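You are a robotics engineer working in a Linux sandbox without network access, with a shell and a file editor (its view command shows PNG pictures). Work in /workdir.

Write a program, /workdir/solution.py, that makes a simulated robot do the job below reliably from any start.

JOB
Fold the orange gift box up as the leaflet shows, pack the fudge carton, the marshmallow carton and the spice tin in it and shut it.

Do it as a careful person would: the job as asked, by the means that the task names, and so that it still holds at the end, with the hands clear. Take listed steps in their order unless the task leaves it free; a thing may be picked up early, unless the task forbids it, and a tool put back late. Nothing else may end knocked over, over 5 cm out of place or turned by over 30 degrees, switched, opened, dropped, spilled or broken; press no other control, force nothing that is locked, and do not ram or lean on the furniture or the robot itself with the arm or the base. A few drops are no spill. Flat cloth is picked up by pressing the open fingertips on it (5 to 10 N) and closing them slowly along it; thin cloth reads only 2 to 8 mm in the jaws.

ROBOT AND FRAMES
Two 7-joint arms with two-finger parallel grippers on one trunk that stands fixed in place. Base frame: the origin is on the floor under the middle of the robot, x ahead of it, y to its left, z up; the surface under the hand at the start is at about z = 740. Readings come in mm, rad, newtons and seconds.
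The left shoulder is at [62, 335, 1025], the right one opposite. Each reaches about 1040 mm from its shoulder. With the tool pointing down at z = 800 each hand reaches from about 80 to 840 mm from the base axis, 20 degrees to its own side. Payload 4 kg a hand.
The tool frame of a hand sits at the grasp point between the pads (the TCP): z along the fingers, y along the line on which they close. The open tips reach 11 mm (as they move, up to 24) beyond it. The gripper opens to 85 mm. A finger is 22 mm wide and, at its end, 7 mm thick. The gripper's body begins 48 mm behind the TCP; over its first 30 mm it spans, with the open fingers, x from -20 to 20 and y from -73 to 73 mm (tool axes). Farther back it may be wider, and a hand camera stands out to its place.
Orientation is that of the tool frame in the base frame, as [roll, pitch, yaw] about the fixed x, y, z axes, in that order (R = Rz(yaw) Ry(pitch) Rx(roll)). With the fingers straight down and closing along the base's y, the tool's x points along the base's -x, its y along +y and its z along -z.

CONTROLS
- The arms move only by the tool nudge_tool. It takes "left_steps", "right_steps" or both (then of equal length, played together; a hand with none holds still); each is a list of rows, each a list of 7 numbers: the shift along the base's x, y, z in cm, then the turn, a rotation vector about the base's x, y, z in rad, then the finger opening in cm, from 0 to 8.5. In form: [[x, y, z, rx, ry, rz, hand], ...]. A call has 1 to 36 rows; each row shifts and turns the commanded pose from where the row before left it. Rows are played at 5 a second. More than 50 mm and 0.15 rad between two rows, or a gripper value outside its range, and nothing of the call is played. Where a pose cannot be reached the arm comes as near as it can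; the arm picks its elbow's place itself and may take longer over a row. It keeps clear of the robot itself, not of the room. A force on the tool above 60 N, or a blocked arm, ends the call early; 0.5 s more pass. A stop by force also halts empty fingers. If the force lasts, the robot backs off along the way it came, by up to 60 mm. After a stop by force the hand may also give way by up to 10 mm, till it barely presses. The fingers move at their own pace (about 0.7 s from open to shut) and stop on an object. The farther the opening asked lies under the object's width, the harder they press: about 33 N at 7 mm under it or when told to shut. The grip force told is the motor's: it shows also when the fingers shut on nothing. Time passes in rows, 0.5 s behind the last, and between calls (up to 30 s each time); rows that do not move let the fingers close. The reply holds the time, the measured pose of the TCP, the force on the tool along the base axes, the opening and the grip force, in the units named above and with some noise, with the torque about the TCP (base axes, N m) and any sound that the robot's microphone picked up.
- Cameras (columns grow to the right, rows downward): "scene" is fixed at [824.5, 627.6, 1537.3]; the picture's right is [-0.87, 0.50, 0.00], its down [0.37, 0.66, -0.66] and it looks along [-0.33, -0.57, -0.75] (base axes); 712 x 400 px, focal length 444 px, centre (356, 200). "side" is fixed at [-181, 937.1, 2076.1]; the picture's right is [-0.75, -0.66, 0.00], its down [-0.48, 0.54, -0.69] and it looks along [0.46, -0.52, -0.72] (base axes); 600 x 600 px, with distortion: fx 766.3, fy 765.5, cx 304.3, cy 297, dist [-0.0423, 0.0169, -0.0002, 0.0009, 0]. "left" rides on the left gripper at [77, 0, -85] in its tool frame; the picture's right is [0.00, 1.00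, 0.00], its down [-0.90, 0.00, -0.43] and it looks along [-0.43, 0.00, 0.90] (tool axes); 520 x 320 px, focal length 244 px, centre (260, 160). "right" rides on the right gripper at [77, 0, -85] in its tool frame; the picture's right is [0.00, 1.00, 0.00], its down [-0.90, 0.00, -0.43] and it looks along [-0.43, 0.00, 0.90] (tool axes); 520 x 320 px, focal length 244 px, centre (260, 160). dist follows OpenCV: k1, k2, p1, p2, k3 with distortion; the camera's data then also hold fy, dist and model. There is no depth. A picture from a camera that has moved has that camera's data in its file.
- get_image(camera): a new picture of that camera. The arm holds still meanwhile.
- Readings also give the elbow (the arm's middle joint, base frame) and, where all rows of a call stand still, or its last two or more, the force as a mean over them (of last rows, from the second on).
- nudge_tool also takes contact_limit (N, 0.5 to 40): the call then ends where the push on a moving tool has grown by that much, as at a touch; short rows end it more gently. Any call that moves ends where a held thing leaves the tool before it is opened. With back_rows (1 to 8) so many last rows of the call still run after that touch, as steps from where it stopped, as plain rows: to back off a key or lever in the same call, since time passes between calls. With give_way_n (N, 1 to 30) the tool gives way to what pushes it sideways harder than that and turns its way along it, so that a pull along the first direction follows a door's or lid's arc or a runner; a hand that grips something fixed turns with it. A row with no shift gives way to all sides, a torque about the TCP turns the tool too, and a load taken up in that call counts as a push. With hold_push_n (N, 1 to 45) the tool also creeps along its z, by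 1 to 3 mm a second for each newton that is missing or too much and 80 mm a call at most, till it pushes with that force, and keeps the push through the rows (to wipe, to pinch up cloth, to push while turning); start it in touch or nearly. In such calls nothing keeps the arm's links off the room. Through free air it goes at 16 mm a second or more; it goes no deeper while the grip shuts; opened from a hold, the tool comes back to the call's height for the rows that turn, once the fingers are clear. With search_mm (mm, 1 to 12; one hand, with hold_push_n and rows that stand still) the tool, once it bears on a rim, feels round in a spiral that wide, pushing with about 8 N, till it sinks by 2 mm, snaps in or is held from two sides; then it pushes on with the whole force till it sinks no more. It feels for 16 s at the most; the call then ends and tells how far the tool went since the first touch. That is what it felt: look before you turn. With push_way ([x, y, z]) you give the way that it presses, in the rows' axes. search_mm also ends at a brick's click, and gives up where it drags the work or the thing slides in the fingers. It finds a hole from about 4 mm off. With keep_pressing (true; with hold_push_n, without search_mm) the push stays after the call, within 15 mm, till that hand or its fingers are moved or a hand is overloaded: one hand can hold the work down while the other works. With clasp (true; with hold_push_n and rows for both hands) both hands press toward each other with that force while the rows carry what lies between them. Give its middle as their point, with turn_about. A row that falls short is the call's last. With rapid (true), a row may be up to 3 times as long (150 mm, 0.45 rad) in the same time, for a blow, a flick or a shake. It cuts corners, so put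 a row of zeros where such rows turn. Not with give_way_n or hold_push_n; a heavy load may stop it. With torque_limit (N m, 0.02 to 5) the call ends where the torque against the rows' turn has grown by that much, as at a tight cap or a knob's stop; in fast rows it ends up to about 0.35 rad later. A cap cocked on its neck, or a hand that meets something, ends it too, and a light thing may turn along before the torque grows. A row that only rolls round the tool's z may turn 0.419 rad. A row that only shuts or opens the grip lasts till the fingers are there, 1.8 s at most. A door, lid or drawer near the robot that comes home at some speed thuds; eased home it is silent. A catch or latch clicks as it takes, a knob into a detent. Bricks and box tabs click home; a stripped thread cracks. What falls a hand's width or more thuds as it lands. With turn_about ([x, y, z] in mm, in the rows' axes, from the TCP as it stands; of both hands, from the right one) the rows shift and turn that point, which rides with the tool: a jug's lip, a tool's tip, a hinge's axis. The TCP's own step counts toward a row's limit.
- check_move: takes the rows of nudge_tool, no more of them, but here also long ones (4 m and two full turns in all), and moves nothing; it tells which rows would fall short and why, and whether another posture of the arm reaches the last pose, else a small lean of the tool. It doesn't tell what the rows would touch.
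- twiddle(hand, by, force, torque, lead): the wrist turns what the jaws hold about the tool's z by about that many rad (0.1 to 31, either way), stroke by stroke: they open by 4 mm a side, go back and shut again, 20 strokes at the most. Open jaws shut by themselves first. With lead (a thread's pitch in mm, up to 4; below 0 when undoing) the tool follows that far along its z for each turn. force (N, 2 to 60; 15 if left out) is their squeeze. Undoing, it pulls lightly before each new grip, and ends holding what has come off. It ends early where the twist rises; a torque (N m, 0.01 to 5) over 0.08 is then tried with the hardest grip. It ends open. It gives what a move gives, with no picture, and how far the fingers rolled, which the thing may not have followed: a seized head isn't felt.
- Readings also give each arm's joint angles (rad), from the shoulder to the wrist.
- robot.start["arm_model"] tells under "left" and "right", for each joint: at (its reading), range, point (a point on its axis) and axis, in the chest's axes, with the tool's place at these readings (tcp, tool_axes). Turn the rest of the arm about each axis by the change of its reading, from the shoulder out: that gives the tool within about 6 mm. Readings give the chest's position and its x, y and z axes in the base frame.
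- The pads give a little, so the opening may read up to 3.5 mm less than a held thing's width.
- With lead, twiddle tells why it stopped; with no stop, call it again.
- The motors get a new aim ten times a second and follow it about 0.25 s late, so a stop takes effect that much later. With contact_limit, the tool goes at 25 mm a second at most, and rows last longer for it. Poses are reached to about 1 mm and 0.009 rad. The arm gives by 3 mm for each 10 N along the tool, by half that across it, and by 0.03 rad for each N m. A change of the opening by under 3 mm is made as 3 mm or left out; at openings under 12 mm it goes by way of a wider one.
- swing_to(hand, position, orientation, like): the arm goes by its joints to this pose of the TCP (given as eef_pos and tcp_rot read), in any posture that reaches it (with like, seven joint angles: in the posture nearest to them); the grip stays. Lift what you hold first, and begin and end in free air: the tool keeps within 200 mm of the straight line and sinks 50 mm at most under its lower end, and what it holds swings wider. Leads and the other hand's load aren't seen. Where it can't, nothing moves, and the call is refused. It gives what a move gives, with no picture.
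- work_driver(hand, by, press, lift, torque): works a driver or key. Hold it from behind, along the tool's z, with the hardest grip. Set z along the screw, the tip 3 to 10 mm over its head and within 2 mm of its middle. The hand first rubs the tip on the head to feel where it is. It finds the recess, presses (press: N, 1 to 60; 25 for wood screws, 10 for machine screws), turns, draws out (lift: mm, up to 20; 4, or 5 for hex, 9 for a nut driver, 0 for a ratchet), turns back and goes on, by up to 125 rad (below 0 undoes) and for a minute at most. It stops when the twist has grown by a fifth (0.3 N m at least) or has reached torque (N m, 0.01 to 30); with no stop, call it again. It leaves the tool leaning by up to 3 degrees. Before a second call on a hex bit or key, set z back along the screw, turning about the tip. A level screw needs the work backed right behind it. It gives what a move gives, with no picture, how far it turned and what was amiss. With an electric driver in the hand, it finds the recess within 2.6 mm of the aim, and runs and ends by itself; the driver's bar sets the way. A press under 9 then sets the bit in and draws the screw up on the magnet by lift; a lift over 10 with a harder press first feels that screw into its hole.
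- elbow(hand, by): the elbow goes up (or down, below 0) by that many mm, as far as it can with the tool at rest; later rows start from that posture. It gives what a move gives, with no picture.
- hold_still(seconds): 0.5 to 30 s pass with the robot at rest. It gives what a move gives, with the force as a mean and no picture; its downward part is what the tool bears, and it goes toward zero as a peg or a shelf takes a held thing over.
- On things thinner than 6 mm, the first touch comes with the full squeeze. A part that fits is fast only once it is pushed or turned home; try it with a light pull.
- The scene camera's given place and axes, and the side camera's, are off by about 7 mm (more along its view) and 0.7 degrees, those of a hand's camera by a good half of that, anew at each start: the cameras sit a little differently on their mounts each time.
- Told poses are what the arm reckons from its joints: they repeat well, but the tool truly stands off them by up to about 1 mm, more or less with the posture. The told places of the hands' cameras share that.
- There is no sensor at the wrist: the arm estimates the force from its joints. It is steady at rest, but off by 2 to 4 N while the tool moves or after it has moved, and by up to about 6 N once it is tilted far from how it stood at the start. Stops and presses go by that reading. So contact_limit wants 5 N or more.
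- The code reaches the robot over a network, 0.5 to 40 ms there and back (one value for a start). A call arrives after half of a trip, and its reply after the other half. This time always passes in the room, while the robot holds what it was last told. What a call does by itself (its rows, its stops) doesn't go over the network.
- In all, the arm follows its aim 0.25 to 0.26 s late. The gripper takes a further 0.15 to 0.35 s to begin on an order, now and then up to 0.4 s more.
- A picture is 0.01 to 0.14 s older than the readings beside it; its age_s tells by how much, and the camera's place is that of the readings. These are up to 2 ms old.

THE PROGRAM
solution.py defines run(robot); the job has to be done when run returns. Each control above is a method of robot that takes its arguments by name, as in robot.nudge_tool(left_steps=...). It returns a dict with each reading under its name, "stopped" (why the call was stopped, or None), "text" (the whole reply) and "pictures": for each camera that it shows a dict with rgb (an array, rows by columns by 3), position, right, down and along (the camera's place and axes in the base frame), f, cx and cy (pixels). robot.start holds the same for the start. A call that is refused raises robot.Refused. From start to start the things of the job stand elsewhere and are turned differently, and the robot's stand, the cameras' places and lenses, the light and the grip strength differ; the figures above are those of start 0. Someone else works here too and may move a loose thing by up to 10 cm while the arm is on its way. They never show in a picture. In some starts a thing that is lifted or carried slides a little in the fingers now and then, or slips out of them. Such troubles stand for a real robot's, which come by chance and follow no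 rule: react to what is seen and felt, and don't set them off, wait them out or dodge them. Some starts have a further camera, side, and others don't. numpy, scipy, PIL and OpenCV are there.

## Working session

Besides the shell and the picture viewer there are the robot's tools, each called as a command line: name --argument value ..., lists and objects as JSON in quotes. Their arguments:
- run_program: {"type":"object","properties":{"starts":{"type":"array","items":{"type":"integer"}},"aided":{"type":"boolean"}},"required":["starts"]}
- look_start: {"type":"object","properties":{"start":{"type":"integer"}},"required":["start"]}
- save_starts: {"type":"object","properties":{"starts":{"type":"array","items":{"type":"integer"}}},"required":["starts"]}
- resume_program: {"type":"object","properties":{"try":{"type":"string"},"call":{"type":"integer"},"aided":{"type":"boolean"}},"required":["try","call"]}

Start 0 reads:
t: 0.0
left_eef_pos: [517.1, 353.7, 988.7]
left_tcp_rot: [-3.141, 0.0, -3.141]
left_force: [0.0, 0.0, 0.0]
left_moment: [0.0, 0.0, 0.0]
left_opening: 85.0
left_grasp_force: 0.1
left_joint angles: [0.422, 0.457, 0.721, 1.557, -0.312, 1.246, -2.793]
left_elbow: [236.0, 259.1, 1401.2]
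right_eef_pos: [440.1, -133.0, 1053.4]
right_tcp_rot: [-3.142, 0.0, 3.141]
right_force: [0.0, 0.0, 0.0]
right_moment: [0.0, 0.0, 0.0]
right_opening: 85.0
right_grasp_force: 0.0
right_joint angles: [0.021, 0.36, -0.651, 1.473, 0.218, 1.382, 2.457]
right_elbow: [203.8, -333.9, 1420.0]
chest position: [-0.2, 0.1, 1024.8]
chest axes: [[1.0, -0.0002, 0.0], [0.0002, 1.0, 0.0], [0.0, 0.0, 1.0]]
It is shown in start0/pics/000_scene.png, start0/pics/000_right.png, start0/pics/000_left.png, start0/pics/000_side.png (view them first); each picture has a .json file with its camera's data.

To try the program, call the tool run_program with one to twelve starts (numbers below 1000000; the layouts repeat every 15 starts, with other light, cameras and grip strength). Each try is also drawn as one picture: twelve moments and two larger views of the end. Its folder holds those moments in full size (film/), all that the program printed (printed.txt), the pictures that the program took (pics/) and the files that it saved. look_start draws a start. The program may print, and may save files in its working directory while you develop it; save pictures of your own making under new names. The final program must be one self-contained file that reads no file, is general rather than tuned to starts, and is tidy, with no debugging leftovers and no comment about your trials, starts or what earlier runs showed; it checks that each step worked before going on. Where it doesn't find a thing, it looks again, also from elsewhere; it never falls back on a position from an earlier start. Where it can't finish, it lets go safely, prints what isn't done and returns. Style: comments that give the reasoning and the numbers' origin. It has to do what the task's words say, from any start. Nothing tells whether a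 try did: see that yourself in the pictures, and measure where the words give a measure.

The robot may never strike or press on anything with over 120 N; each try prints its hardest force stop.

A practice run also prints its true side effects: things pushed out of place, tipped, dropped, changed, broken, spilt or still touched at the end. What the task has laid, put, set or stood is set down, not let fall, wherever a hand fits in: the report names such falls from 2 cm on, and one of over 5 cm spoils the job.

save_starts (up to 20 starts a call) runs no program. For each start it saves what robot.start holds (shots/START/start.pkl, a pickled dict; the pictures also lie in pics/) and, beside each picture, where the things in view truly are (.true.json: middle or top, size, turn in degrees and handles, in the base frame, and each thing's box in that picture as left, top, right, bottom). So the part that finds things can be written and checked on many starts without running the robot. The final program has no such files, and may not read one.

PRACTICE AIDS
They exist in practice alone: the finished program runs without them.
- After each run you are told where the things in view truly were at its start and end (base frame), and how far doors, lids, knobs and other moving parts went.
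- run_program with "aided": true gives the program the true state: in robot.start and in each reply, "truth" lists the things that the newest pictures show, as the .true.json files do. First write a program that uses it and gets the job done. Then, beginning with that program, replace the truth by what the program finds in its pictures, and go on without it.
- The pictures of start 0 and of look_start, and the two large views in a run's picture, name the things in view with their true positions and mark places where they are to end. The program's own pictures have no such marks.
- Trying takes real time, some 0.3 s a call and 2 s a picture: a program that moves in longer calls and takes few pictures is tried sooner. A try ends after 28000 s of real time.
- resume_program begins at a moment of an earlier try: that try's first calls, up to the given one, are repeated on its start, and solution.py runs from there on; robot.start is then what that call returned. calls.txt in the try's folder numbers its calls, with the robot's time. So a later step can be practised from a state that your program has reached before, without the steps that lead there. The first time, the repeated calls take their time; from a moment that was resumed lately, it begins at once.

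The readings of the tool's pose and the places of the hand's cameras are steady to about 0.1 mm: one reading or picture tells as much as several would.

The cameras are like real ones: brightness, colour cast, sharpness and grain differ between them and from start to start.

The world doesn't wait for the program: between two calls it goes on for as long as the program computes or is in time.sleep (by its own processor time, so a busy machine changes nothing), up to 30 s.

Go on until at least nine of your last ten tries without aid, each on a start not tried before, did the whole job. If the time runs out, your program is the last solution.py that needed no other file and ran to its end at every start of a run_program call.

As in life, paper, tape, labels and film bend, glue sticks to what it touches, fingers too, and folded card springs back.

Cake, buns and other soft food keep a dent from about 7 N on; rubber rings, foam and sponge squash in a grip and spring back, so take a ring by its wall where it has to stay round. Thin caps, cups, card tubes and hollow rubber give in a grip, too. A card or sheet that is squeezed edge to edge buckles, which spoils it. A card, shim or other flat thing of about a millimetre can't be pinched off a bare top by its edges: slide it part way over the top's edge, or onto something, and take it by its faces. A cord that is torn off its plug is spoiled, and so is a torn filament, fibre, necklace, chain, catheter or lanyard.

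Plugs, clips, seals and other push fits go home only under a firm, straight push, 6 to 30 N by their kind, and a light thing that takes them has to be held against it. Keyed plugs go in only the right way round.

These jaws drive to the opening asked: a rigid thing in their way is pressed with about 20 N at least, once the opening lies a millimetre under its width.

```bash
cd /workdir; ls -laR . | head -50; cat start0/pics/*.json; nproc; free -g; python3 -V
```

```text
.:
total 16
drwxr-xr-x  4 agent agent 4096 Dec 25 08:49 .
drwxr-xr-x 22 root  root  4096 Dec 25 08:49 ..
drwxr-xr-x  2 agent agent 4096 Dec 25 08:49 pics
drwxr-xr-x  3 agent agent 4096 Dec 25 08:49 start0

./pics:
total 8
drwxr-xr-x 2 agent agent 4096 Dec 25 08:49 .
drwxr-xr-x 4 agent agent 4096 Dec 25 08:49 ..

./start0:
total 12
drwxr-xr-x 3 agent agent 4096 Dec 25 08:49 .
drwxr-xr-x 4 agent agent 4096 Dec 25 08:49 ..
drwxr-xr-x 2 agent agent 4096 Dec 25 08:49 pics

./start0/pics:
total 1368
drwxr-xr-x 2 agent agent   4096 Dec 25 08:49 .
drwxr-xr-x 3 agent agent   4096 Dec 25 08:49 ..
-rw-r--r-- 1 agent agent    192 Jan  1  1970 000_left.json
-rw-r--r-- 1 agent agent 227247 Jan  1  1970 000_left.png
-rw-r--r-- 1 agent agent    194 Jan  1  1970 000_right.json
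-rw-r--r-- 1 agent agent 223744 Jan  1  1970 000_right.png
-rw-r--r-- 1 agent agent    191 Jan  1  1970 000_scene.json
-rw-r--r-- 1 agent agent 434420 Jan  1  1970 000_scene.png
-rw-r--r-- 1 agent agent    274 Jan  1  1970 000_side.json
-rw-r--r-- 1 agent agent 482018 Jan  1  1970 000_side.png
{"position": [440.2, 354.1, 1073.5], "right": [-0.0, 1.0, -0.0006], "down": [0.9026, 0.0002, 0.4303], "along": [0.4303, -0.0006, -0.9026], "f": 244.4, "cx": 260.0, "cy": 160.0, "age_s": 0.036}{"position": [362.9, -133.4, 1138.2], "right": [-0.0003, 1.0, 0.0003], "down": [0.9025, 0.0001, 0.4306], "along": [0.4306, 0.0004, -0.9025], "f": 244.4, "cx": 260.0, "cy": 160.0, "age_s": 0.051}{"position": [824.5, 627.6, 1537.3], "right": [-0.8683, 0.496, 0.0], "down": [0.3742, 0.655, -0.6564], "along": [-0.3256, -0.57, -0.7544], "f": 443.7, "cx": 356.0, "cy": 200.0, "age_s": 0.05}{"position": [-181.0, 937.1, 2076.1], "right": [-0.7477, -0.6641, 0.0], "down": [-0.48, 0.5405, -0.691], "along": [0.4589, -0.5166, -0.7229], "f": 766.3, "cx": 304.3, "cy": 297.0, "fy": 765.5, "dist": [-0.0423, 0.0169, -0.0002, 0.0009, 0], "model": "radial", "age_s": 0.038}2
               total        used        free      shared  buff/cache   available
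Mem:               3           0           3           0           0           3
Swap:              0           0           0
Python 3.13.15
```

View /workdir/start0/pics/000_scene.png

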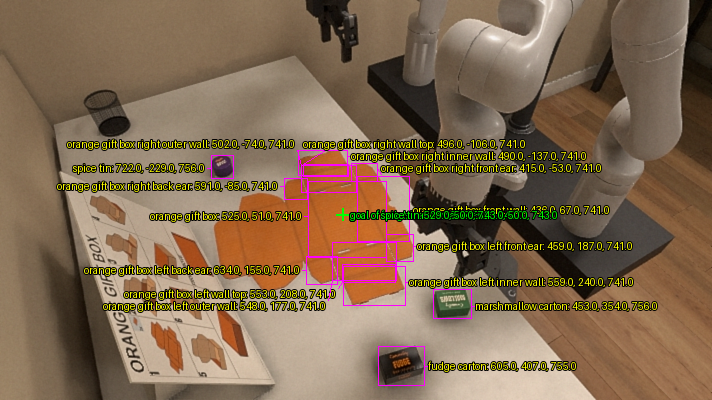

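View /workdir/start0/pics/000_right.png

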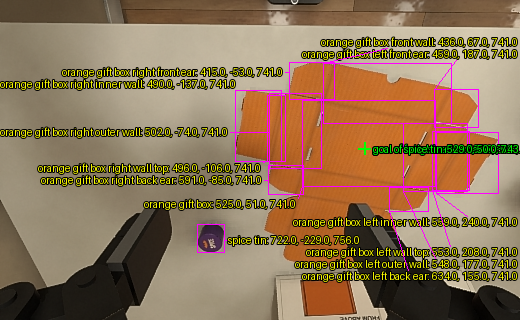

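View /workdir/start0/pics/000_left.png

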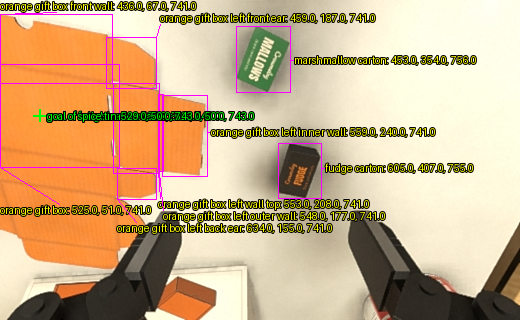

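View /workdir/start0/pics/000_side.png

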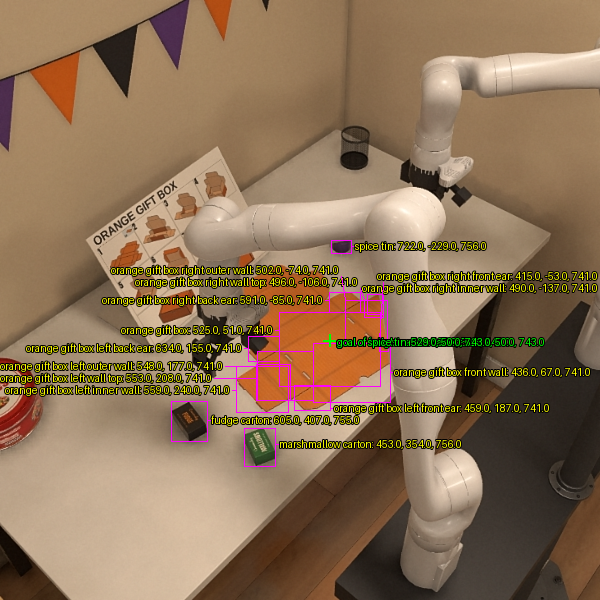

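save_starts --starts '[0,1,2,3,4,5,6,7,8,9,10,11,12,13,14]'

```text
shots/0: start.pkl, pics/000_scene.true.json, pics/000_right.true.json, pics/000_left.true.json, pics/000_side.true.json
shots/1: start.pkl, pics/000_scene.true.json, pics/000_right.true.json, pics/000_left.true.json, pics/000_side.true.json
shots/2: start.pkl, pics/000_scene.true.json, pics/000_right.true.json, pics/000_left.true.json, pics/000_side.true.json
shots/3: start.pkl, pics/000_scene.true.json, pics/000_right.true.json, pics/000_left.true.json, pics/000_side.true.json
shots/4: start.pkl, pics/000_scene.true.json, pics/000_right.true.json, pics/000_left.true.json, pics/000_side.true.json
shots/5: start.pkl, pics/000_scene.true.json, pics/000_right.true.json, pics/000_left.true.json, pics/000_side.true.json
shots/6: start.pkl, pics/000_scene.true.json, pics/000_right.true.json, pics/000_left.true.json, pics/000_side.true.json
shots/7: start.pkl, pics/000_scene.true.json, pics/000_right.true.json, pics/000_left.true.json, pics/000_side.true.json
shots/8: start.pkl, pics/000_scene.true.json, pics/000_right.true.json, pics/000_left.true.json, pics/000_side.true.json
shots/9: start.pkl, pics/000_scene.true.json, pics/000_right.true.json, pics/000_left.true.json, pics/000_side.true.json
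shots/10: start.pkl, pics/000_scene.true.json, pics/000_right.true.json, pics/000_left.true.json, pics/000_side.true.json
shots/11: start.pkl, pics/000_scene.true.json, pics/000_right.true.json, pics/000_left.true.json, pics/000_side.true.json
shots/12: start.pkl, pics/000_scene.true.json, pics/000_right.true.json, pics/000_left.true.json, pics/000_side.true.json
shots/13: start.pkl, pics/000_scene.true.json, pics/000_right.true.json, pics/000_left.true.json, pics/000_side.true.json
shots/14: start.pkl, pics/000_scene.true.json, pics/000_right.true.json, pics/000_left.true.json, pics/000_side.true.json
```

```bash
cd /workdir; ls -la shots/0 shots/0/pics; for f in shots/0/pics/*.true.json; do echo $f; cat $f; echo; done; python3 -c "
import pickle
d=pickle.load(open('shots/0/start.pkl','rb'))
for k,v in d.items():
    if k=='pictures':
        for c,p in v.items(): print(c,{a:(b.shape if a=='rgb' else b) for a,b in p.items()})
    else: print(k,v)
"
```

```text
shots/0:
total 2884
drwxr-xr-x  3 agent agent    4096 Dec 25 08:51 .
drwxr-xr-x 17 agent agent    4096 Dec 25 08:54 ..
drwxr-xr-x  2 agent agent    4096 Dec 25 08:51 pics
-rw-r--r--  1 agent agent 2937879 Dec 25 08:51 start.pkl

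shots/0/pics:
total 1324
drwxr-xr-x 2 agent agent   4096 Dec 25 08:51 .
drwxr-xr-x 3 agent agent   4096 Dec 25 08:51 ..
-rw-r--r-- 1 agent agent    192 Jan  1  1970 000_left.json
-rw-r--r-- 1 agent agent 212914 Jan  1  1970 000_left.png
-rw-r--r-- 1 agent agent   3299 Jan  1  1970 000_left.true.json
-rw-r--r-- 1 agent agent    194 Jan  1  1970 000_right.json
-rw-r--r-- 1 agent agent 198747 Jan  1  1970 000_right.png
-rw-r--r-- 1 agent agent   3422 Jan  1  1970 000_right.true.json
-rw-r--r-- 1 agent agent    191 Jan  1  1970 000_scene.json
-rw-r--r-- 1 agent agent 425563 Jan  1  1970 000_scene.png
-rw-r--r-- 1 agent agent   3487 Jan  1  1970 000_scene.true.json
-rw-r--r-- 1 agent agent    274 Jan  1  1970 000_side.json
-rw-r--r-- 1 agent agent 475014 Jan  1  1970 000_side.png
-rw-r--r-- 1 agent agent   3487 Jan  1  1970 000_side.true.json
shots/0/pics/000_left.true.json
{"time_s": 0.0, "things": [{"name": "orange gift box", "centre": [525.0, 51.0, 741.0], "size": [196.0, 123.0, 3.0], "yaw": -100.0, "tilt": 0, "foot_top_z": [740.0, 743.0], "box": [0, 64, 119, 167]}, {"name": "fudge carton", "centre": [605.0, 407.0, 755.0], "size": [70.0, 42.0, 30.0], "yaw": 167.0, "tilt": 0, "foot_top_z": [740.0, 770.0], "box": [278, 143, 321, 198]}, {"name": "orange gift box inside", "top": [529.0, 50.0, 743.0], "size": [152.0, 96.0], "yaw": -100.0}, {"name": "marshmallow carton", "centre": [453.0, 354.0, 756.0], "size": [60.0, 42.0, 32.0], "yaw": -24.0, "tilt": 0, "foot_top_z": [740.0, 772.0], "box": [236, 26, 290, 92]}, {"name": "spice tin", "centre": [722.0, -229.0, 756.0], "size": [49.0, 49.0, 32.0], "yaw": -171.0, "tilt": 0, "foot_top_z": [740.0, 772.0]}, {"name": "orange gift box left inner wall", "centre": [559.0, 240.0, 741.0], "handles": [[563.0, 260.0, 741.0]], "moves": "turns",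 "axis": [0.98, -0.18, 0.0], "pivot": [554.0, 212.0, 741.0], "now": 0.0, "shut_open": [90.0, 0.0], "box": [162, 95, 207, 176]}, {"name": "orange gift box left wall top", "centre": [553.0, 208.0, 741.0], "moves": "turns", "axis": [0.98, -0.18, 0.0], "pivot": [553.0, 205.0, 741.0], "now": 0.0, "shut_open": [90.0, 0.0], "box": [158, 94, 163, 171]}, {"name": "orange gift box left front ear", "centre": [459.0, 187.0, 741.0], "handles": [[467.0, 208.0, 741.0]], "moves": "turns", "axis": [0.98, -0.18, 0.0], "pivot": [452.0, 161.0, 741.0], "now": -0.0, "shut_open": [90.0, 0.0], "box": [106, 37, 156, 88]}, {"name": "orange gift box left outer wall", "centre": [548.0, 177.0, 741.0], "moves": "turns", "axis": [0.98, -0.18, 0.0], "pivot": [542.0, 148.0, 741.0], "now": 0.0, "shut_open": [90.0, 0.0], "box": [113, 83, 159, 173]}, {"name": "orange gift box right inner wall", "centre": [490.0, -137.0, 741.0], "handles": [[487.0, -158.0, 741.0]], "moves": "turns", "axis": [-0.98, 0.18, 0.0], "pivot": [495.0, -109.0, 741.0], "now": 0.0, "shut_open": [90.0, 0.0]}, {"name": "orange gift box right wall top", "centre": [496.0, -106.0, 741.0], "moves": "turns", "axis": [-0.98, 0.18, 0.0], "pivot": [497.0, -103.0, 741.0], "now": 0.0, "shut_open": [90.0, 0.0]}, {"name": "orange gift box right front ear", "centre": [415.0, -53.0, 741.0], "handles": [[415.0, -76.0, 741.0]], "moves": "turns", "axis": [-0.98, 0.18, 0.0], "pivot": [418.0, -26.0, 741.0], "now": -0.0, "shut_open": [90.0, 0.0]}, {"name": "orange gift box right outer wall", "centre": [502.0, -74.0, 741.0], "moves": "turns", "axis": [-0.98, 0.18, 0.0], "pivot": [507.0, -46.0, 741.0], "now": 0.0, "shut_open": [90.0, 0.0]}, {"name": "orange gift box left back ear", "centre": [634.0, 155.0, 741.0], "handles": [[634.0, 178.0, 741.0]], "moves":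 "turns", "axis": [0.98, -0.18, 0.0], "pivot": [631.0, 128.0, 741.0], "now": 0.0, "shut_open": [90.0, 0.0], "box": [117, 168, 156, 199]}, {"name": "orange gift box right back ear", "centre": [591.0, -85.0, 741.0], "handles": [[583.0, -106.0, 741.0]], "moves": "turns", "axis": [-0.98, 0.18, 0.0], "pivot": [597.0, -59.0, 741.0], "now": 0.0, "shut_open": [90.0, 0.0]}, {"name": "orange gift box front wall", "centre": [436.0, 67.0, 741.0], "moves": "turns", "axis": [0.18, 0.98, 0.0], "pivot": [464.0, 62.0, 741.0], "now": 0.0, "shut_open": [90.0, 0.0], "box": [0, 14, 112, 83]}]}
shots/0/pics/000_right.true.json
{"time_s": 0.0, "things": [{"name": "orange gift box", "centre": [525.0, 51.0, 741.0], "size": [196.0, 123.0, 3.0], "yaw": -100.0, "tilt": 0, "foot_top_z": [740.0, 743.0], "box": [302, 100, 435, 186]}, {"name": "fudge carton", "centre": [605.0, 407.0, 755.0], "size": [70.0, 42.0, 30.0], "yaw": 167.0, "tilt": 0, "foot_top_z": [740.0, 770.0]}, {"name": "orange gift box inside", "top": [529.0, 50.0, 743.0], "size": [152.0, 96.0], "yaw": -100.0}, {"name": "marshmallow carton", "centre": [453.0, 354.0, 756.0], "size": [60.0, 42.0, 32.0], "yaw": -24.0, "tilt": 0, "foot_top_z": [740.0, 772.0]}, {"name": "spice tin", "centre": [722.0, -229.0, 756.0], "size": [49.0, 49.0, 32.0], "yaw": -171.0, "tilt": 0, "foot_top_z": [740.0, 772.0], "box": [197, 224, 224, 252]}, {"name": "orange gift box left inner wall", "centre": [559.0, 240.0, 741.0], "handles": [[563.0, 260.0, 741.0]], "moves": "turns", "axis": [0.98, -0.18, 0.0], "pivot": [554.0, 212.0, 741.0], "now": 0.0, "shut_open": [90.0, 0.0], "box": [436, 132, 498, 193]}, {"name": "orange gift box left wall top", "centre": [553.0, 208.0, 741.0], "moves": "turns", "axis": [0.98, -0.18, 0.0], "pivot": [553.0, 205.0, 741.0], "now": 0.0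, "shut_open": [90.0, 0.0], "box": [432, 131, 469, 190]}, {"name": "orange gift box left front ear", "centre": [459.0, 187.0, 741.0], "handles": [[467.0, 208.0, 741.0]], "moves": "turns", "axis": [0.98, -0.18, 0.0], "pivot": [452.0, 161.0, 741.0], "now": -0.0, "shut_open": [90.0, 0.0], "box": [434, 89, 478, 127]}, {"name": "orange gift box left outer wall", "centre": [548.0, 177.0, 741.0], "moves": "turns", "axis": [0.98, -0.18, 0.0], "pivot": [542.0, 148.0, 741.0], "now": 0.0, "shut_open": [90.0, 0.0], "box": [403, 123, 467, 191]}, {"name": "orange gift box right inner wall", "centre": [490.0, -137.0, 741.0], "handles": [[487.0, -158.0, 741.0]], "moves": "turns", "axis": [-0.98, 0.18, 0.0], "pivot": [495.0, -109.0, 741.0], "now": 0.0, "shut_open": [90.0, 0.0], "box": [235, 90, 281, 161]}, {"name": "orange gift box right wall top", "centre": [496.0, -106.0, 741.0], "moves": "turns", "axis": [-0.98, 0.18, 0.0], "pivot": [497.0, -103.0, 741.0], "now": 0.0, "shut_open": [90.0, 0.0], "box": [267, 95, 285, 161]}, {"name": "orange gift box right front ear", "centre": [415.0, -53.0, 741.0], "handles": [[415.0, -76.0, 741.0]], "moves": "turns", "axis": [-0.98, 0.18, 0.0], "pivot": [418.0, -26.0, 741.0], "now": -0.0, "shut_open": [90.0, 0.0], "box": [289, 62, 334, 99]}, {"name": "orange gift box right outer wall", "centre": [502.0, -74.0, 741.0], "moves": "turns", "axis": [-0.98, 0.18, 0.0], "pivot": [507.0, -46.0, 741.0], "now": 0.0, "shut_open": [90.0, 0.0], "box": [269, 93, 321, 168]}, {"name": "orange gift box left back ear", "centre": [634.0, 155.0, 741.0], "handles": [[634.0, 178.0, 741.0]], "moves": "turns", "axis": [0.98, -0.18, 0.0], "pivot": [631.0, 128.0, 741.0], "now": 0.0, "shut_open": [90.0, 0.0], "box": [389, 187, 428, 211]}, {"name": "orange gift box right back ear",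 "centre": [591.0, -85.0, 741.0], "handles": [[583.0, -106.0, 741.0]], "moves": "turns", "axis": [-0.98, 0.18, 0.0], "pivot": [597.0, -59.0, 741.0], "now": 0.0, "shut_open": [90.0, 0.0], "box": [268, 165, 303, 194]}, {"name": "orange gift box front wall", "centre": [436.0, 67.0, 741.0], "moves": "turns", "axis": [0.18, 0.98, 0.0], "pivot": [464.0, 62.0, 741.0], "now": 0.0, "shut_open": [90.0, 0.0], "box": [323, 63, 451, 123]}]}
shots/0/pics/000_scene.true.json
{"time_s": 0.0, "things": [{"name": "orange gift box", "centre": [525.0, 51.0, 741.0], "size": [196.0, 123.0, 3.0], "yaw": -100.0, "tilt": 0, "foot_top_z": [740.0, 743.0], "box": [308, 181, 386, 257]}, {"name": "fudge carton", "centre": [605.0, 407.0, 755.0], "size": [70.0, 42.0, 30.0], "yaw": 167.0, "tilt": 0, "foot_top_z": [740.0, 770.0], "box": [378, 346, 424, 385]}, {"name": "orange gift box inside", "top": [529.0, 50.0, 743.0], "size": [152.0, 96.0], "yaw": -100.0}, {"name": "marshmallow carton", "centre": [453.0, 354.0, 756.0], "size": [60.0, 42.0, 32.0], "yaw": -24.0, "tilt": 0, "foot_top_z": [740.0, 772.0], "box": [433, 289, 471, 318]}, {"name": "spice tin", "centre": [722.0, -229.0, 756.0], "size": [49.0, 49.0, 32.0], "yaw": -171.0, "tilt": 0, "foot_top_z": [740.0, 772.0], "box": [211, 155, 233, 178]}, {"name": "orange gift box left inner wall", "centre": [559.0, 240.0, 741.0], "handles": [[563.0, 260.0, 741.0]], "moves": "turns", "axis": [0.98, -0.18, 0.0], "pivot": [554.0, 212.0, 741.0], "now": 0.0, "shut_open": [90.0, 0.0], "box": [343, 266, 405, 305]}, {"name": "orange gift box left wall top", "centre": [553.0, 208.0, 741.0], "moves": "turns", "axis": [0.98, -0.18, 0.0], "pivot": [553.0, 205.0, 741.0], "now": 0.0, "shut_open": [90.0, 0.0], "box": [342, 264, 395, 282]}, {"name": "orange gift box left front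 ear", "centre": [459.0, 187.0, 741.0], "handles": [[467.0, 208.0, 741.0]], "moves": "turns", "axis": [0.98, -0.18, 0.0], "pivot": [452.0, 161.0, 741.0], "now": -0.0, "shut_open": [90.0, 0.0], "box": [386, 234, 413, 261]}, {"name": "orange gift box left outer wall", "centre": [548.0, 177.0, 741.0], "moves": "turns", "axis": [0.98, -0.18, 0.0], "pivot": [542.0, 148.0, 741.0], "now": 0.0, "shut_open": [90.0, 0.0], "box": [332, 242, 396, 280]}, {"name": "orange gift box right inner wall", "centre": [490.0, -137.0, 741.0], "handles": [[487.0, -158.0, 741.0]], "moves": "turns", "axis": [-0.98, 0.18, 0.0], "pivot": [495.0, -109.0, 741.0], "now": 0.0, "shut_open": [90.0, 0.0], "box": [298, 150, 347, 175]}, {"name": "orange gift box right wall top", "centre": [496.0, -106.0, 741.0], "moves": "turns", "axis": [-0.98, 0.18, 0.0], "pivot": [497.0, -103.0, 741.0], "now": 0.0, "shut_open": [90.0, 0.0], "box": [303, 164, 348, 176]}, {"name": "orange gift box right front ear", "centre": [415.0, -53.0, 741.0], "handles": [[415.0, -76.0, 741.0]], "moves": "turns", "axis": [-0.98, 0.18, 0.0], "pivot": [418.0, -26.0, 741.0], "now": -0.0, "shut_open": [90.0, 0.0], "box": [351, 163, 377, 181]}, {"name": "orange gift box right outer wall", "centre": [502.0, -74.0, 741.0], "moves": "turns", "axis": [-0.98, 0.18, 0.0], "pivot": [507.0, -46.0, 741.0], "now": 0.0, "shut_open": [90.0, 0.0], "box": [301, 165, 356, 192]}, {"name": "orange gift box left back ear", "centre": [634.0, 155.0, 741.0], "handles": [[634.0, 178.0, 741.0]], "moves": "turns", "axis": [0.98, -0.18, 0.0], "pivot": [631.0, 128.0, 741.0], "now": 0.0, "shut_open": [90.0, 0.0], "box": [306, 256, 337, 284]}, {"name": "orange gift box right back ear", "centre": [591.0, -85.0, 741.0], "handles": [[583.0, -106.0, 741.0]], "moves": "turns",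 "axis": [-0.98, 0.18, 0.0], "pivot": [597.0, -59.0, 741.0], "now": 0.0, "shut_open": [90.0, 0.0], "box": [284, 178, 307, 199]}, {"name": "orange gift box front wall", "centre": [436.0, 67.0, 741.0], "moves": "turns", "axis": [0.18, 0.98, 0.0], "pivot": [464.0, 62.0, 741.0], "now": 0.0, "shut_open": [90.0, 0.0], "box": [357, 176, 409, 241]}]}
shots/0/pics/000_side.true.json
{"time_s": 0.0, "things": [{"name": "orange gift box", "centre": [525.0, 51.0, 741.0], "size": [196.0, 123.0, 3.0], "yaw": -100.0, "tilt": 0, "foot_top_z": [740.0, 743.0], "box": [279, 312, 380, 386]}, {"name": "fudge carton", "centre": [605.0, 407.0, 755.0], "size": [70.0, 42.0, 30.0], "yaw": 167.0, "tilt": 0, "foot_top_z": [740.0, 770.0], "box": [171, 401, 207, 441]}, {"name": "orange gift box inside", "top": [529.0, 50.0, 743.0], "size": [152.0, 96.0], "yaw": -100.0}, {"name": "marshmallow carton", "centre": [453.0, 354.0, 756.0], "size": [60.0, 42.0, 32.0], "yaw": -24.0, "tilt": 0, "foot_top_z": [740.0, 772.0], "box": [244, 428, 275, 466]}, {"name": "spice tin", "centre": [722.0, -229.0, 756.0], "size": [49.0, 49.0, 32.0], "yaw": -171.0, "tilt": 0, "foot_top_z": [740.0, 772.0], "box": [331, 240, 351, 253]}, {"name": "orange gift box left inner wall", "centre": [559.0, 240.0, 741.0], "handles": [[563.0, 260.0, 741.0]], "moves": "turns", "axis": [0.98, -0.18, 0.0], "pivot": [554.0, 212.0, 741.0], "now": 0.0, "shut_open": [90.0, 0.0], "box": [236, 366, 288, 412]}, {"name": "orange gift box left wall top", "centre": [553.0, 208.0, 741.0], "moves": "turns", "axis": [0.98, -0.18, 0.0], "pivot": [553.0, 205.0, 741.0], "now": 0.0, "shut_open": [90.0, 0.0], "box": [256, 364, 290, 400]}, {"name": "orange gift box left front ear", "centre": [459.0, 187.0, 741.0], "handles": [[467.0, 208.0, 741.0]], "moves":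 "turns", "axis": [0.98, -0.18, 0.0], "pivot": [452.0, 161.0, 741.0], "now": -0.0, "shut_open": [90.0, 0.0], "box": [294, 385, 330, 410]}, {"name": "orange gift box left outer wall", "centre": [548.0, 177.0, 741.0], "moves": "turns", "axis": [0.98, -0.18, 0.0], "pivot": [542.0, 148.0, 741.0], "now": 0.0, "shut_open": [90.0, 0.0], "box": [257, 351, 313, 400]}, {"name": "orange gift box right inner wall", "centre": [490.0, -137.0, 741.0], "handles": [[487.0, -158.0, 741.0]], "moves": "turns", "axis": [-0.98, 0.18, 0.0], "pivot": [495.0, -109.0, 741.0], "now": 0.0, "shut_open": [90.0, 0.0], "box": [367, 294, 383, 314]}, {"name": "orange gift box right wall top", "centre": [496.0, -106.0, 741.0], "moves": "turns", "axis": [-0.98, 0.18, 0.0], "pivot": [497.0, -103.0, 741.0], "now": 0.0, "shut_open": [90.0, 0.0], "box": [364, 300, 383, 317]}, {"name": "orange gift box right front ear", "centre": [415.0, -53.0, 741.0], "handles": [[415.0, -76.0, 741.0]], "moves": "turns", "axis": [-0.98, 0.18, 0.0], "pivot": [418.0, -26.0, 741.0], "now": -0.0, "shut_open": [90.0, 0.0], "box": [379, 340, 388, 351]}, {"name": "orange gift box right outer wall", "centre": [502.0, -74.0, 741.0], "moves": "turns", "axis": [-0.98, 0.18, 0.0], "pivot": [507.0, -46.0, 741.0], "now": 0.0, "shut_open": [90.0, 0.0], "box": [345, 300, 387, 343]}, {"name": "orange gift box left back ear", "centre": [634.0, 155.0, 741.0], "handles": [[634.0, 178.0, 741.0]], "moves": "turns", "axis": [0.98, -0.18, 0.0], "pivot": [631.0, 128.0, 741.0], "now": 0.0, "shut_open": [90.0, 0.0], "box": [248, 336, 279, 361]}, {"name": "orange gift box right back ear", "centre": [591.0, -85.0, 741.0], "handles": [[583.0, -106.0, 741.0]], "moves": "turns", "axis": [-0.98, 0.18, 0.0], "pivot": [597.0, -59.0, 741.0], "now": 0.0, "shut_open":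 [90.0, 0.0], "box": [329, 292, 360, 312]}, {"name": "orange gift box front wall", "centre": [436.0, 67.0, 741.0], "moves": "turns", "axis": [0.18, 0.98, 0.0], "pivot": [464.0, 62.0, 741.0], "now": 0.0, "shut_open": [90.0, 0.0], "box": [313, 343, 390, 402]}]}
stopped None
text t: 0.0
left_eef_pos: [517.1, 353.7, 988.7]
left_tcp_rot: [-3.141, 0.0, -3.141]
left_force: [0.0, 0.0, 0.0]
left_moment: [0.0, 0.0, 0.0]
left_opening: 85.0
left_grasp_force: 0.1
left_joint angles: [0.422, 0.457, 0.721, 1.557, -0.312, 1.246, -2.793]
left_elbow: [236.0, 259.1, 1401.2]
right_eef_pos: [440.1, -133.0, 1053.4]
right_tcp_rot: [-3.142, 0.0, 3.141]
right_force: [0.0, 0.0, 0.0]
right_moment: [0.0, 0.0, 0.0]
right_opening: 85.0
right_grasp_force: 0.0
right_joint angles: [0.021, 0.36, -0.651, 1.473, 0.218, 1.382, 2.457]
right_elbow: [203.8, -333.9, 1420.0]
chest position: [-0.2, 0.1, 1024.8]
chest axes: [[1.0, -0.0002, 0.0], [0.0002, 1.0, 0.0], [0.0, 0.0, 1.0]]
t 0.0
left_eef_pos [517.1, 353.7, 988.7]
left_tcp_rot [-3.141, 0.0, -3.141]
left_force [0.0, 0.0, 0.0]
left_moment [0.0, 0.0, 0.0]
left_opening 85.0
left_grasp_force 0.1
left_joint angles [0.422, 0.457, 0.721, 1.557, -0.312, 1.246, -2.793]
left_elbow [236.0, 259.1, 1401.2]
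right_eef_pos [440.1, -133.0, 1053.4]
right_tcp_rot [-3.142, 0.0, 3.141]
right_force [0.0, 0.0, 0.0]
right_moment [0.0, 0.0, 0.0]
right_opening 85.0
right_grasp_force 0.0
right_joint angles [0.021, 0.36, -0.651, 1.473, 0.218, 1.382, 2.457]
right_elbow [203.8, -333.9, 1420.0]
chest position [-0.2, 0.1, 1024.8]
chest axes [[1.0, -0.0002, 0.0], [0.0002, 1.0, 0.0], [0.0, 0.0, 1.0]]
scene {'position': array([ 824.5,  627.6, 1537.3]), 'right': array([-0.8683,  0.496 ,  0.    ]), 'down': array([ 0.3742,  0.655 , -0.6564]), 'along': array([-0.3256, -0.57  , -0.7544]), 'f': 443.7, 'cx': 356.0, 'cy': 200.0, 'age_s': 0.05, 'rgb': (400, 712, 3)}
right {'position': array([ 362.9, -133.4, 1138.2]), 'right': array([-3.e-04,  1.e+00,  3.e-04]), 'down': array([9.025e-01, 1.000e-04, 4.306e-01]), 'along': array([ 4.306e-01,  4.000e-04, -9.025e-01]), 'f': 244.4, 'cx': 260.0, 'cy': 160.0, 'age_s': 0.051, 'rgb': (320, 520, 3)}
left {'position': array([ 440.2,  354.1, 1073.5]), 'right': array([-0.e+00,  1.e+00, -6.e-04]), 'down': array([9.026e-01, 2.000e-04, 4.303e-01]), 'along': array([ 4.303e-01, -6.000e-04, -9.026e-01]), 'f': 244.4, 'cx': 260.0, 'cy': 160.0, 'age_s': 0.036, 'rgb': (320, 520, 3)}
side {'position': array([-181. ,  937.1, 2076.1]), 'right': array([-0.7477, -0.6641,  0.    ]), 'down': array([-0.48  ,  0.5405, -0.691 ]), 'along': array([ 0.4589, -0.5166, -0.7229]), 'f': 766.3, 'cx': 304.3, 'cy': 297.0, 'fy': 765.5, 'dist': array([-0.0423,  0.0169, -0.0002,  0.0009,  0.    ]), 'model': 'radial', 'age_s': 0.038, 'rgb': (600, 600, 3)}
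arm_model {'left': {'at': [0.42202, 0.4571, 0.72047, 1.55771, -0.31276, 1.24564, -2.7927], 'range': [[-3.05433, 3.05433], [-2.19911, 2.19911], [-3.05433, 3.05433], [0.03491, 2.53073], [-3.05433, 3.05433], [-2.04204, 2.04204], [-3.05433, 3.05433]], 'point': [[60.0, 330.0, -128.4], [62.2, 334.9, 0.0], [149.5, 302.7, 188.8], [235.7, 258.7, 375.7], [422.8, 320.2, 307.2], [517.2, 354.3, 273.3], [517.2, 354.0, 105.8]], 'axis': [[0.0, 0.0, -1.0], [0.4096, 0.9123, 0.0], [0.4026, -0.1808, 0.8973], [-0.2322, 0.928, 0.2912], [0.8906, 0.3232, -0.3199], [-0.3413, 0.94, -0.0004], [-0.0004, -0.0005, -1.0]], 'slides': [False, False, False, False, False, False, False], 'tcp': [517.2, 353.9, -36.2], 'tool_axes': [[-1.0, 0.0005, 0.0004], [0.0005, 1.0, -0.0005], [-0.0004, -0.0005, -1.0]]}, 'right': {'at': [0.02182, 0.35936, -0.65171, 1.47236, 0.21834, 1.383, 2.45795], 'range': [[-3.05433, 3.05433], [-2.19911, 2.19911], [-3.05433, 3.05433], [0.03491, 2.53073], [-3.05433, 3.05433], [-2.04204, 2.04204], [-3.05433, 3.05433]], 'point': [[60.0, -330.0, -128.4], [60.1, -335.4, 0.0], [134.2, -340.1, 196.9], [204.5, -333.5, 395.2], [359.5, -199.3, 357.8], [440.1, -133.4, 338.1], [440.0, -133.2, 170.6]], 'axis': [[0.0, 0.0, 1.0], [-0.0218, 0.9998, 0.0], [-0.3516, -0.0076, -0.9361], [-0.585, 0.7825, 0.2133], [-0.7619, -0.6203, 0.1862], [-0.6313, 0.7755, 0.0005], [0.0, -0.0006, 1.0]], 'slides': [False, False, False, False, False, False, False], 'tcp': [440.0, -133.1, 28.6], 'tool_axes': [[-1.0, 0.0004, 0.0], [0.0004, 1.0, 0.0006], [0.0, 0.0006, -1.0]]}}
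```

```bash
cd /workdir; python3 -c "
import json,pickle
import numpy as np
from PIL import Image
for s in range(15):
    t=json.load(open(f'shots/{s}/pics/000_scene.true.json'))['things']
    d=pickle.load(open(f'shots/{s}/start.pkl','rb'))
    print(s, d['left_eef_pos'], d['right_eef_pos'], d['chest position'], list(d['pictures']), d['pictures']['scene']['position'], d['pictures']['left']['f'], d['pictures']['scene']['f'])
    for x in t:
        if 'moves' not in x: print('   ',x['name'],x.get('centre',x.get('top')),x['size'],x['yaw'])
    print('   ',[x['name'][16:] for x in t if 'moves' in x])
ims=[Image.open(f'shots/{s}/pics/000_scene.png') for s in range(15)]
for k in range(0,15,6):
    W=Image.new('RGB',(712*2,400*3))
    for i,im in enumerate(ims[k:k+6]): W.paste(im,((i%2)*712,(i//2)*400))
    W.save(f'/tmp/m{k}.png')
"
```

```text
0 [517.1, 353.7, 988.7] [440.1, -133.0, 1053.4] [-0.2, 0.1, 1024.8] ['scene', 'right', 'left', 'side'] [ 824.5  627.6 1537.3] 244.4 443.7
    orange gift box [525.0, 51.0, 741.0] [196.0, 123.0, 3.0] -100.0
    fudge carton [605.0, 407.0, 755.0] [70.0, 42.0, 30.0] 167.0
    orange gift box inside [529.0, 50.0, 743.0] [152.0, 96.0] -100.0
    marshmallow carton [453.0, 354.0, 756.0] [60.0, 42.0, 32.0] -24.0
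    spice tin [722.0, -229.0, 756.0] [49.0, 49.0, 32.0] -171.0
    ['left inner wall', 'left wall top', 'left front ear', 'left outer wall', 'right inner wall', 'right wall top', 'right front ear', 'right outer wall', 'left back ear', 'right back ear', 'front wall']
1 [478.6, 258.1, 1057.3] [510.4, -187.1, 995.1] [-0.0, 0.2, 1024.9] ['scene', 'right', 'left', 'side'] [ 937.7 -394.9 1659.8] 244.4 398.8
    orange gift box [558.0, -45.0, 741.0] [196.0, 123.0, 3.0] -115.0
    fudge carton [764.0, 424.0, 755.0] [70.0, 42.0, 30.0] -64.0
    orange gift box inside [561.0, -47.0, 743.0] [152.0, 96.0] -115.0
    marshmallow carton [472.0, 183.0, 756.0] [60.0, 42.0, 32.0] 15.0
    spice tin [624.0, -372.0, 756.0] [49.0, 49.0, 32.0] -35.0
    ['right wall top', 'right outer wall', 'right inner wall', 'right back ear', 'right front ear', 'back wall', 'right lid wing', 'front wall', 'lid', 'left front ear', 'left outer wall']
2 [430.1, 332.8, 1080.7] [530.6, -117.0, 978.6] [0.0, -0.2, 1024.7] ['scene', 'right', 'left', 'side'] [ 413.4 -623.9 1387.8] 244.4 549.5
    orange gift box [548.0, 72.0, 741.0] [196.0, 123.0, 3.0] 58.0
    fudge carton [694.0, 333.0, 755.0] [70.0, 42.0, 30.0] -10.0
    orange gift box inside [545.0, 74.0, 743.0] [152.0, 96.0] 58.0
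    marshmallow carton [534.0, 276.0, 756.0] [60.0, 42.0, 32.0] -150.0
    spice tin [602.0, -184.0, 756.0] [49.0, 49.0, 32.0] 125.0
    ['left front ear', 'left wall top', 'left inner wall', 'left outer wall', 'front wall', 'left back ear', 'back wall', 'right lid wing', 'left lid wing', 'right back ear', 'tuck flap']
3 [492.7, 387.6, 1064.4] [374.1, -45.1, 1048.4] [0.1, 0.0, 1024.7] ['scene', 'right', 'left', 'side'] [ 260.4 -602.3 1336.3] 244.4 535.8
    orange gift box [619.0, 103.0, 741.0] [196.0, 123.0, 3.0] 161.0
    fudge carton [521.0, 378.0, 755.0] [70.0, 42.0, 30.0] -32.0
    orange gift box inside [618.0, 99.0, 743.0] [152.0, 96.0] 161.0
    marshmallow carton [601.0, 411.0, 756.0] [60.0, 42.0, 32.0] -91.0
    spice tin [722.0, -220.0, 756.0] [49.0, 49.0, 32.0] 156.0
    ['right lid wing', 'right back ear', 'lid', 'tuck flap', 'right front ear', 'right inner wall', 'right wall top', 'back wall', 'right outer wall', 'front wall', 'left lid wing']
4 [416.5, 195.5, 1078.5] [493.8, -226.4, 1041.2] [-0.1, -0.1, 1024.7] ['scene', 'right', 'left', 'side'] [ 535.5  527.  1581.3] 244.4 374.5
    orange gift box [591.0, -22.0, 741.0] [196.0, 123.0, 3.0] -95.0
    fudge carton [772.0, 188.0, 755.0] [70.0, 42.0, 30.0] 84.0
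    orange gift box inside [595.0, -22.0, 743.0] [152.0, 96.0] -95.0
    marshmallow carton [680.0, 263.0, 756.0] [60.0, 42.0, 32.0] -137.0
    spice tin [566.0, -516.0, 756.0] [49.0, 49.0, 32.0] 52.0
    ['right inner wall', 'right front ear', 'right wall top', 'right outer wall', 'right back ear', 'left front ear', 'front wall', 'left inner wall', 'left wall top', 'left outer wall', 'back wall']
5 [554.2, 294.5, 984.5] [499.5, -213.5, 1038.4] [0.2, -0.2, 1024.8] ['scene', 'right', 'left', 'side'] [ 157.9  649.5 1865.1] 244.4 549.5
    orange gift box [591.0, -35.0, 741.0] [196.0, 123.0, 3.0] 128.0
    fudge carton [722.0, 240.0, 755.0] [70.0, 42.0, 30.0] 146.0
    orange gift box inside [587.0, -38.0, 743.0] [152.0, 96.0] 128.0
    marshmallow carton [610.0, 343.0, 756.0] [60.0, 42.0, 32.0] -61.0
    spice tin [703.0, -400.0, 756.0] [49.0, 49.0, 32.0] -47.0
    ['left lid wing', 'right front ear', 'lid', 'right inner wall', 'left back ear', 'tuck flap', 'back wall', 'right wall top', 'right outer wall', 'left outer wall', 'right lid wing']
6 [415.1, 197.8, 1072.1] [445.3, -114.9, 1065.2] [-0.0, -0.0, 1024.8] ['scene', 'right', 'left', 'side'] [ 224.2  909.5 1606.5] 244.4 549.5
    orange gift box [610.0, 6.0, 741.0] [196.0, 123.0, 3.0] -92.0
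    fudge carton [821.0, 184.0, 755.0] [70.0, 42.0, 30.0] -10.0
    orange gift box inside [614.0, 6.0, 743.0] [152.0, 96.0] -92.0
    marshmallow carton [567.0, 359.0, 756.0] [60.0, 42.0, 32.0] -35.0
    spice tin [783.0, -246.0, 756.0] [49.0, 49.0, 32.0] -118.0
    ['right front ear', 'front wall', 'left front ear', 'right outer wall', 'right wall top', 'right inner wall', 'left inner wall', 'left wall top', 'left outer wall', 'right back ear', 'back wall']
7 [528.1, 125.8, 1014.5] [472.6, -268.3, 1002.0] [0.2, 0.2, 1024.9] ['scene', 'right', 'left', 'side'] [  18.9  254.2 1517.4] 244.4 426.0
    orange gift box [570.0, -131.0, 741.0] [196.0, 123.0, 3.0] 48.0
    fudge carton [487.0, 185.0, 755.0] [70.0, 42.0, 30.0] 51.0
    orange gift box inside [567.0, -128.0, 743.0] [152.0, 96.0] 48.0
    marshmallow carton [620.0, 148.0, 756.0] [60.0, 42.0, 32.0] 151.0
    spice tin [541.0, -448.0, 756.0] [49.0, 49.0, 32.0] -135.0
    ['left wall top', 'left inner wall', 'left outer wall', 'left front ear', 'right lid wing', 'left back ear', 'right back ear', 'front wall', 'lid', 'tuck flap', 'back wall']
8 [479.2, 255.7, 1053.7] [510.5, -185.8, 1019.2] [-0.2, 0.0, 1024.8] ['scene', 'right', 'left', 'side'] [ 690.4  672.7 1472.9] 244.4 464.3
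    orange gift box [605.0, -31.0, 741.0] [196.0, 123.0, 3.0] -73.0
    fudge carton [649.0, 268.0, 755.0] [70.0, 42.0, 30.0] 103.0
    orange gift box inside [609.0, -30.0, 743.0] [152.0, 96.0] -73.0
    marshmallow carton [875.0, 201.0, 756.0] [60.0, 42.0, 32.0] -179.0
    spice tin [768.0, -248.0, 756.0] [49.0, 49.0, 32.0] 25.0
    ['right front ear', 'front wall', 'right outer wall', 'right wall top', 'right inner wall', 'left inner wall', 'left wall top', 'right back ear', 'left outer wall', 'left front ear', 'back wall']
9 [462.5, 285.5, 1070.0] [515.4, -171.8, 1019.0] [-0.0, 0.1, 1025.0] ['scene', 'right', 'left', 'side'] [ 851.3  494.6 1627.1] 244.4 504.6
    orange gift box [539.0, -79.0, 741.0] [196.0, 123.0, 3.0] 4.0
    fudge carton [489.0, 394.0, 755.0] [70.0, 42.0, 30.0] 74.0
    orange gift box inside [538.0, -75.0, 743.0] [152.0, 96.0] 4.0
    marshmallow carton [579.0, 284.0, 756.0] [60.0, 42.0, 32.0] -153.0
    spice tin [660.0, -229.0, 756.0] [49.0, 49.0, 32.0] 155.0
    ['front wall', 'left front ear', 'left outer wall', 'right front ear', 'left wall top', 'right outer wall', 'back wall', 'left inner wall', 'left back ear', 'right wall top', 'tuck flap']
10 [508.2, 192.8, 990.6] [506.8, -195.2, 993.5] [-0.1, 0.2, 1025.0] ['scene', 'right', 'left', 'side'] [ 875.4 -412.8 1580.9] 244.4 399.9
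    orange gift box [528.0, -129.0, 741.0] [196.0, 123.0, 3.0] 20.0
    fudge carton [555.0, 225.0, 755.0] [70.0, 42.0, 30.0] 89.0
    orange gift box inside [527.0, -125.0, 743.0] [152.0, 96.0] 20.0
    marshmallow carton [700.0, 321.0, 756.0] [60.0, 42.0, 32.0] 127.0
    spice tin [698.0, -303.0, 756.0] [49.0, 49.0, 32.0] 106.0
    ['front wall', 'left front ear', 'tuck flap', 'left outer wall', 'right lid wing', 'left wall top', 'back wall', 'lid', 'left inner wall', 'left back ear', 'right front ear']
11 [486.0, 477.4, 1054.2] [376.3, 8.5, 1016.2] [0.0, -0.1, 1024.8] ['scene', 'right', 'left', 'side'] [ 122.2  982.3 2201.3] 244.4 549.5
    orange gift box [478.0, 140.0, 741.0] [196.0, 123.0, 3.0] -56.0
    fudge carton [639.0, 458.0, 755.0] [70.0, 42.0, 30.0] -141.0
    orange gift box inside [482.0, 142.0, 743.0] [152.0, 96.0] -56.0
    marshmallow carton [521.0, 419.0, 756.0] [60.0, 42.0, 32.0] 60.0
    spice tin [546.0, -171.0, 756.0] [49.0, 49.0, 32.0] -143.0
    ['front wall', 'right front ear', 'right outer wall', 'left front ear', 'right wall top', 'right inner wall', 'left lid wing', 'left back ear', 'left outer wall', 'back wall', 'right back ear']
12 [493.5, 227.1, 1052.9] [502.3, -205.1, 1007.6] [-0.2, -0.1, 1024.7] ['scene', 'right', 'left', 'side'] [ 569.5  704.8 1389.5] 244.4 422.2
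    orange gift box [599.0, -17.0, 741.0] [196.0, 123.0, 3.0] -165.0
    fudge carton [688.0, 300.0, 755.0] [70.0, 42.0, 30.0] 166.0
    orange gift box inside [600.0, -21.0, 743.0] [152.0, 96.0] -165.0
    marshmallow carton [652.0, 200.0, 756.0] [60.0, 42.0, 32.0] -10.0
    spice tin [595.0, -392.0, 756.0] [49.0, 49.0, 32.0] 50.0
    ['right lid wing', 'right back ear', 'lid', 'back wall', 'right outer wall', 'right wall top', 'right inner wall', 'tuck flap', 'front wall', 'right front ear', 'left lid wing']
13 [515.5, 358.4, 981.9] [457.7, -38.9, 999.8] [-0.1, 0.1, 1024.8] ['scene', 'right', 'left', 'side'] [ 388.1 -526.5 1437.8] 244.4 415.6
    orange gift box [554.0, 93.0, 741.0] [196.0, 123.0, 3.0] 148.0
    fudge carton [652.0, 405.0, 755.0] [70.0, 42.0, 30.0] -155.0
    orange gift box inside [552.0, 89.0, 743.0] [152.0, 96.0] 148.0
    marshmallow carton [490.0, 419.0, 756.0] [60.0, 42.0, 32.0] 177.0
    spice tin [621.0, -218.0, 756.0] [49.0, 49.0, 32.0] 74.0
    ['lid', 'back wall', 'right front ear', 'right lid wing', 'tuck flap', 'left lid wing', 'right back ear', 'left back ear', 'right wall top', 'right inner wall', 'right outer wall']
14 [449.4, 306.5, 1073.0] [515.7, -172.8, 1000.9] [-0.0, -0.1, 1024.8] ['scene', 'right', 'left', 'side'] [ 393.   746.  1492.3] 244.4 377.2
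    orange gift box [566.0, -18.0, 741.0] [196.0, 123.0, 3.0] 76.0
    fudge carton [610.0, 347.0, 755.0] [70.0, 42.0, 30.0] -101.0
    orange gift box inside [562.0, -17.0, 743.0] [152.0, 96.0] 76.0
    marshmallow carton [487.0, 409.0, 756.0] [60.0, 42.0, 32.0] 47.0
    spice tin [755.0, -315.0, 756.0] [49.0, 49.0, 32.0] -165.0
    ['left wall top', 'left inner wall', 'left outer wall', 'left back ear', 'left front ear', 'left lid wing', 'back wall', 'front wall', 'lid', 'right lid wing', 'right back ear']
```

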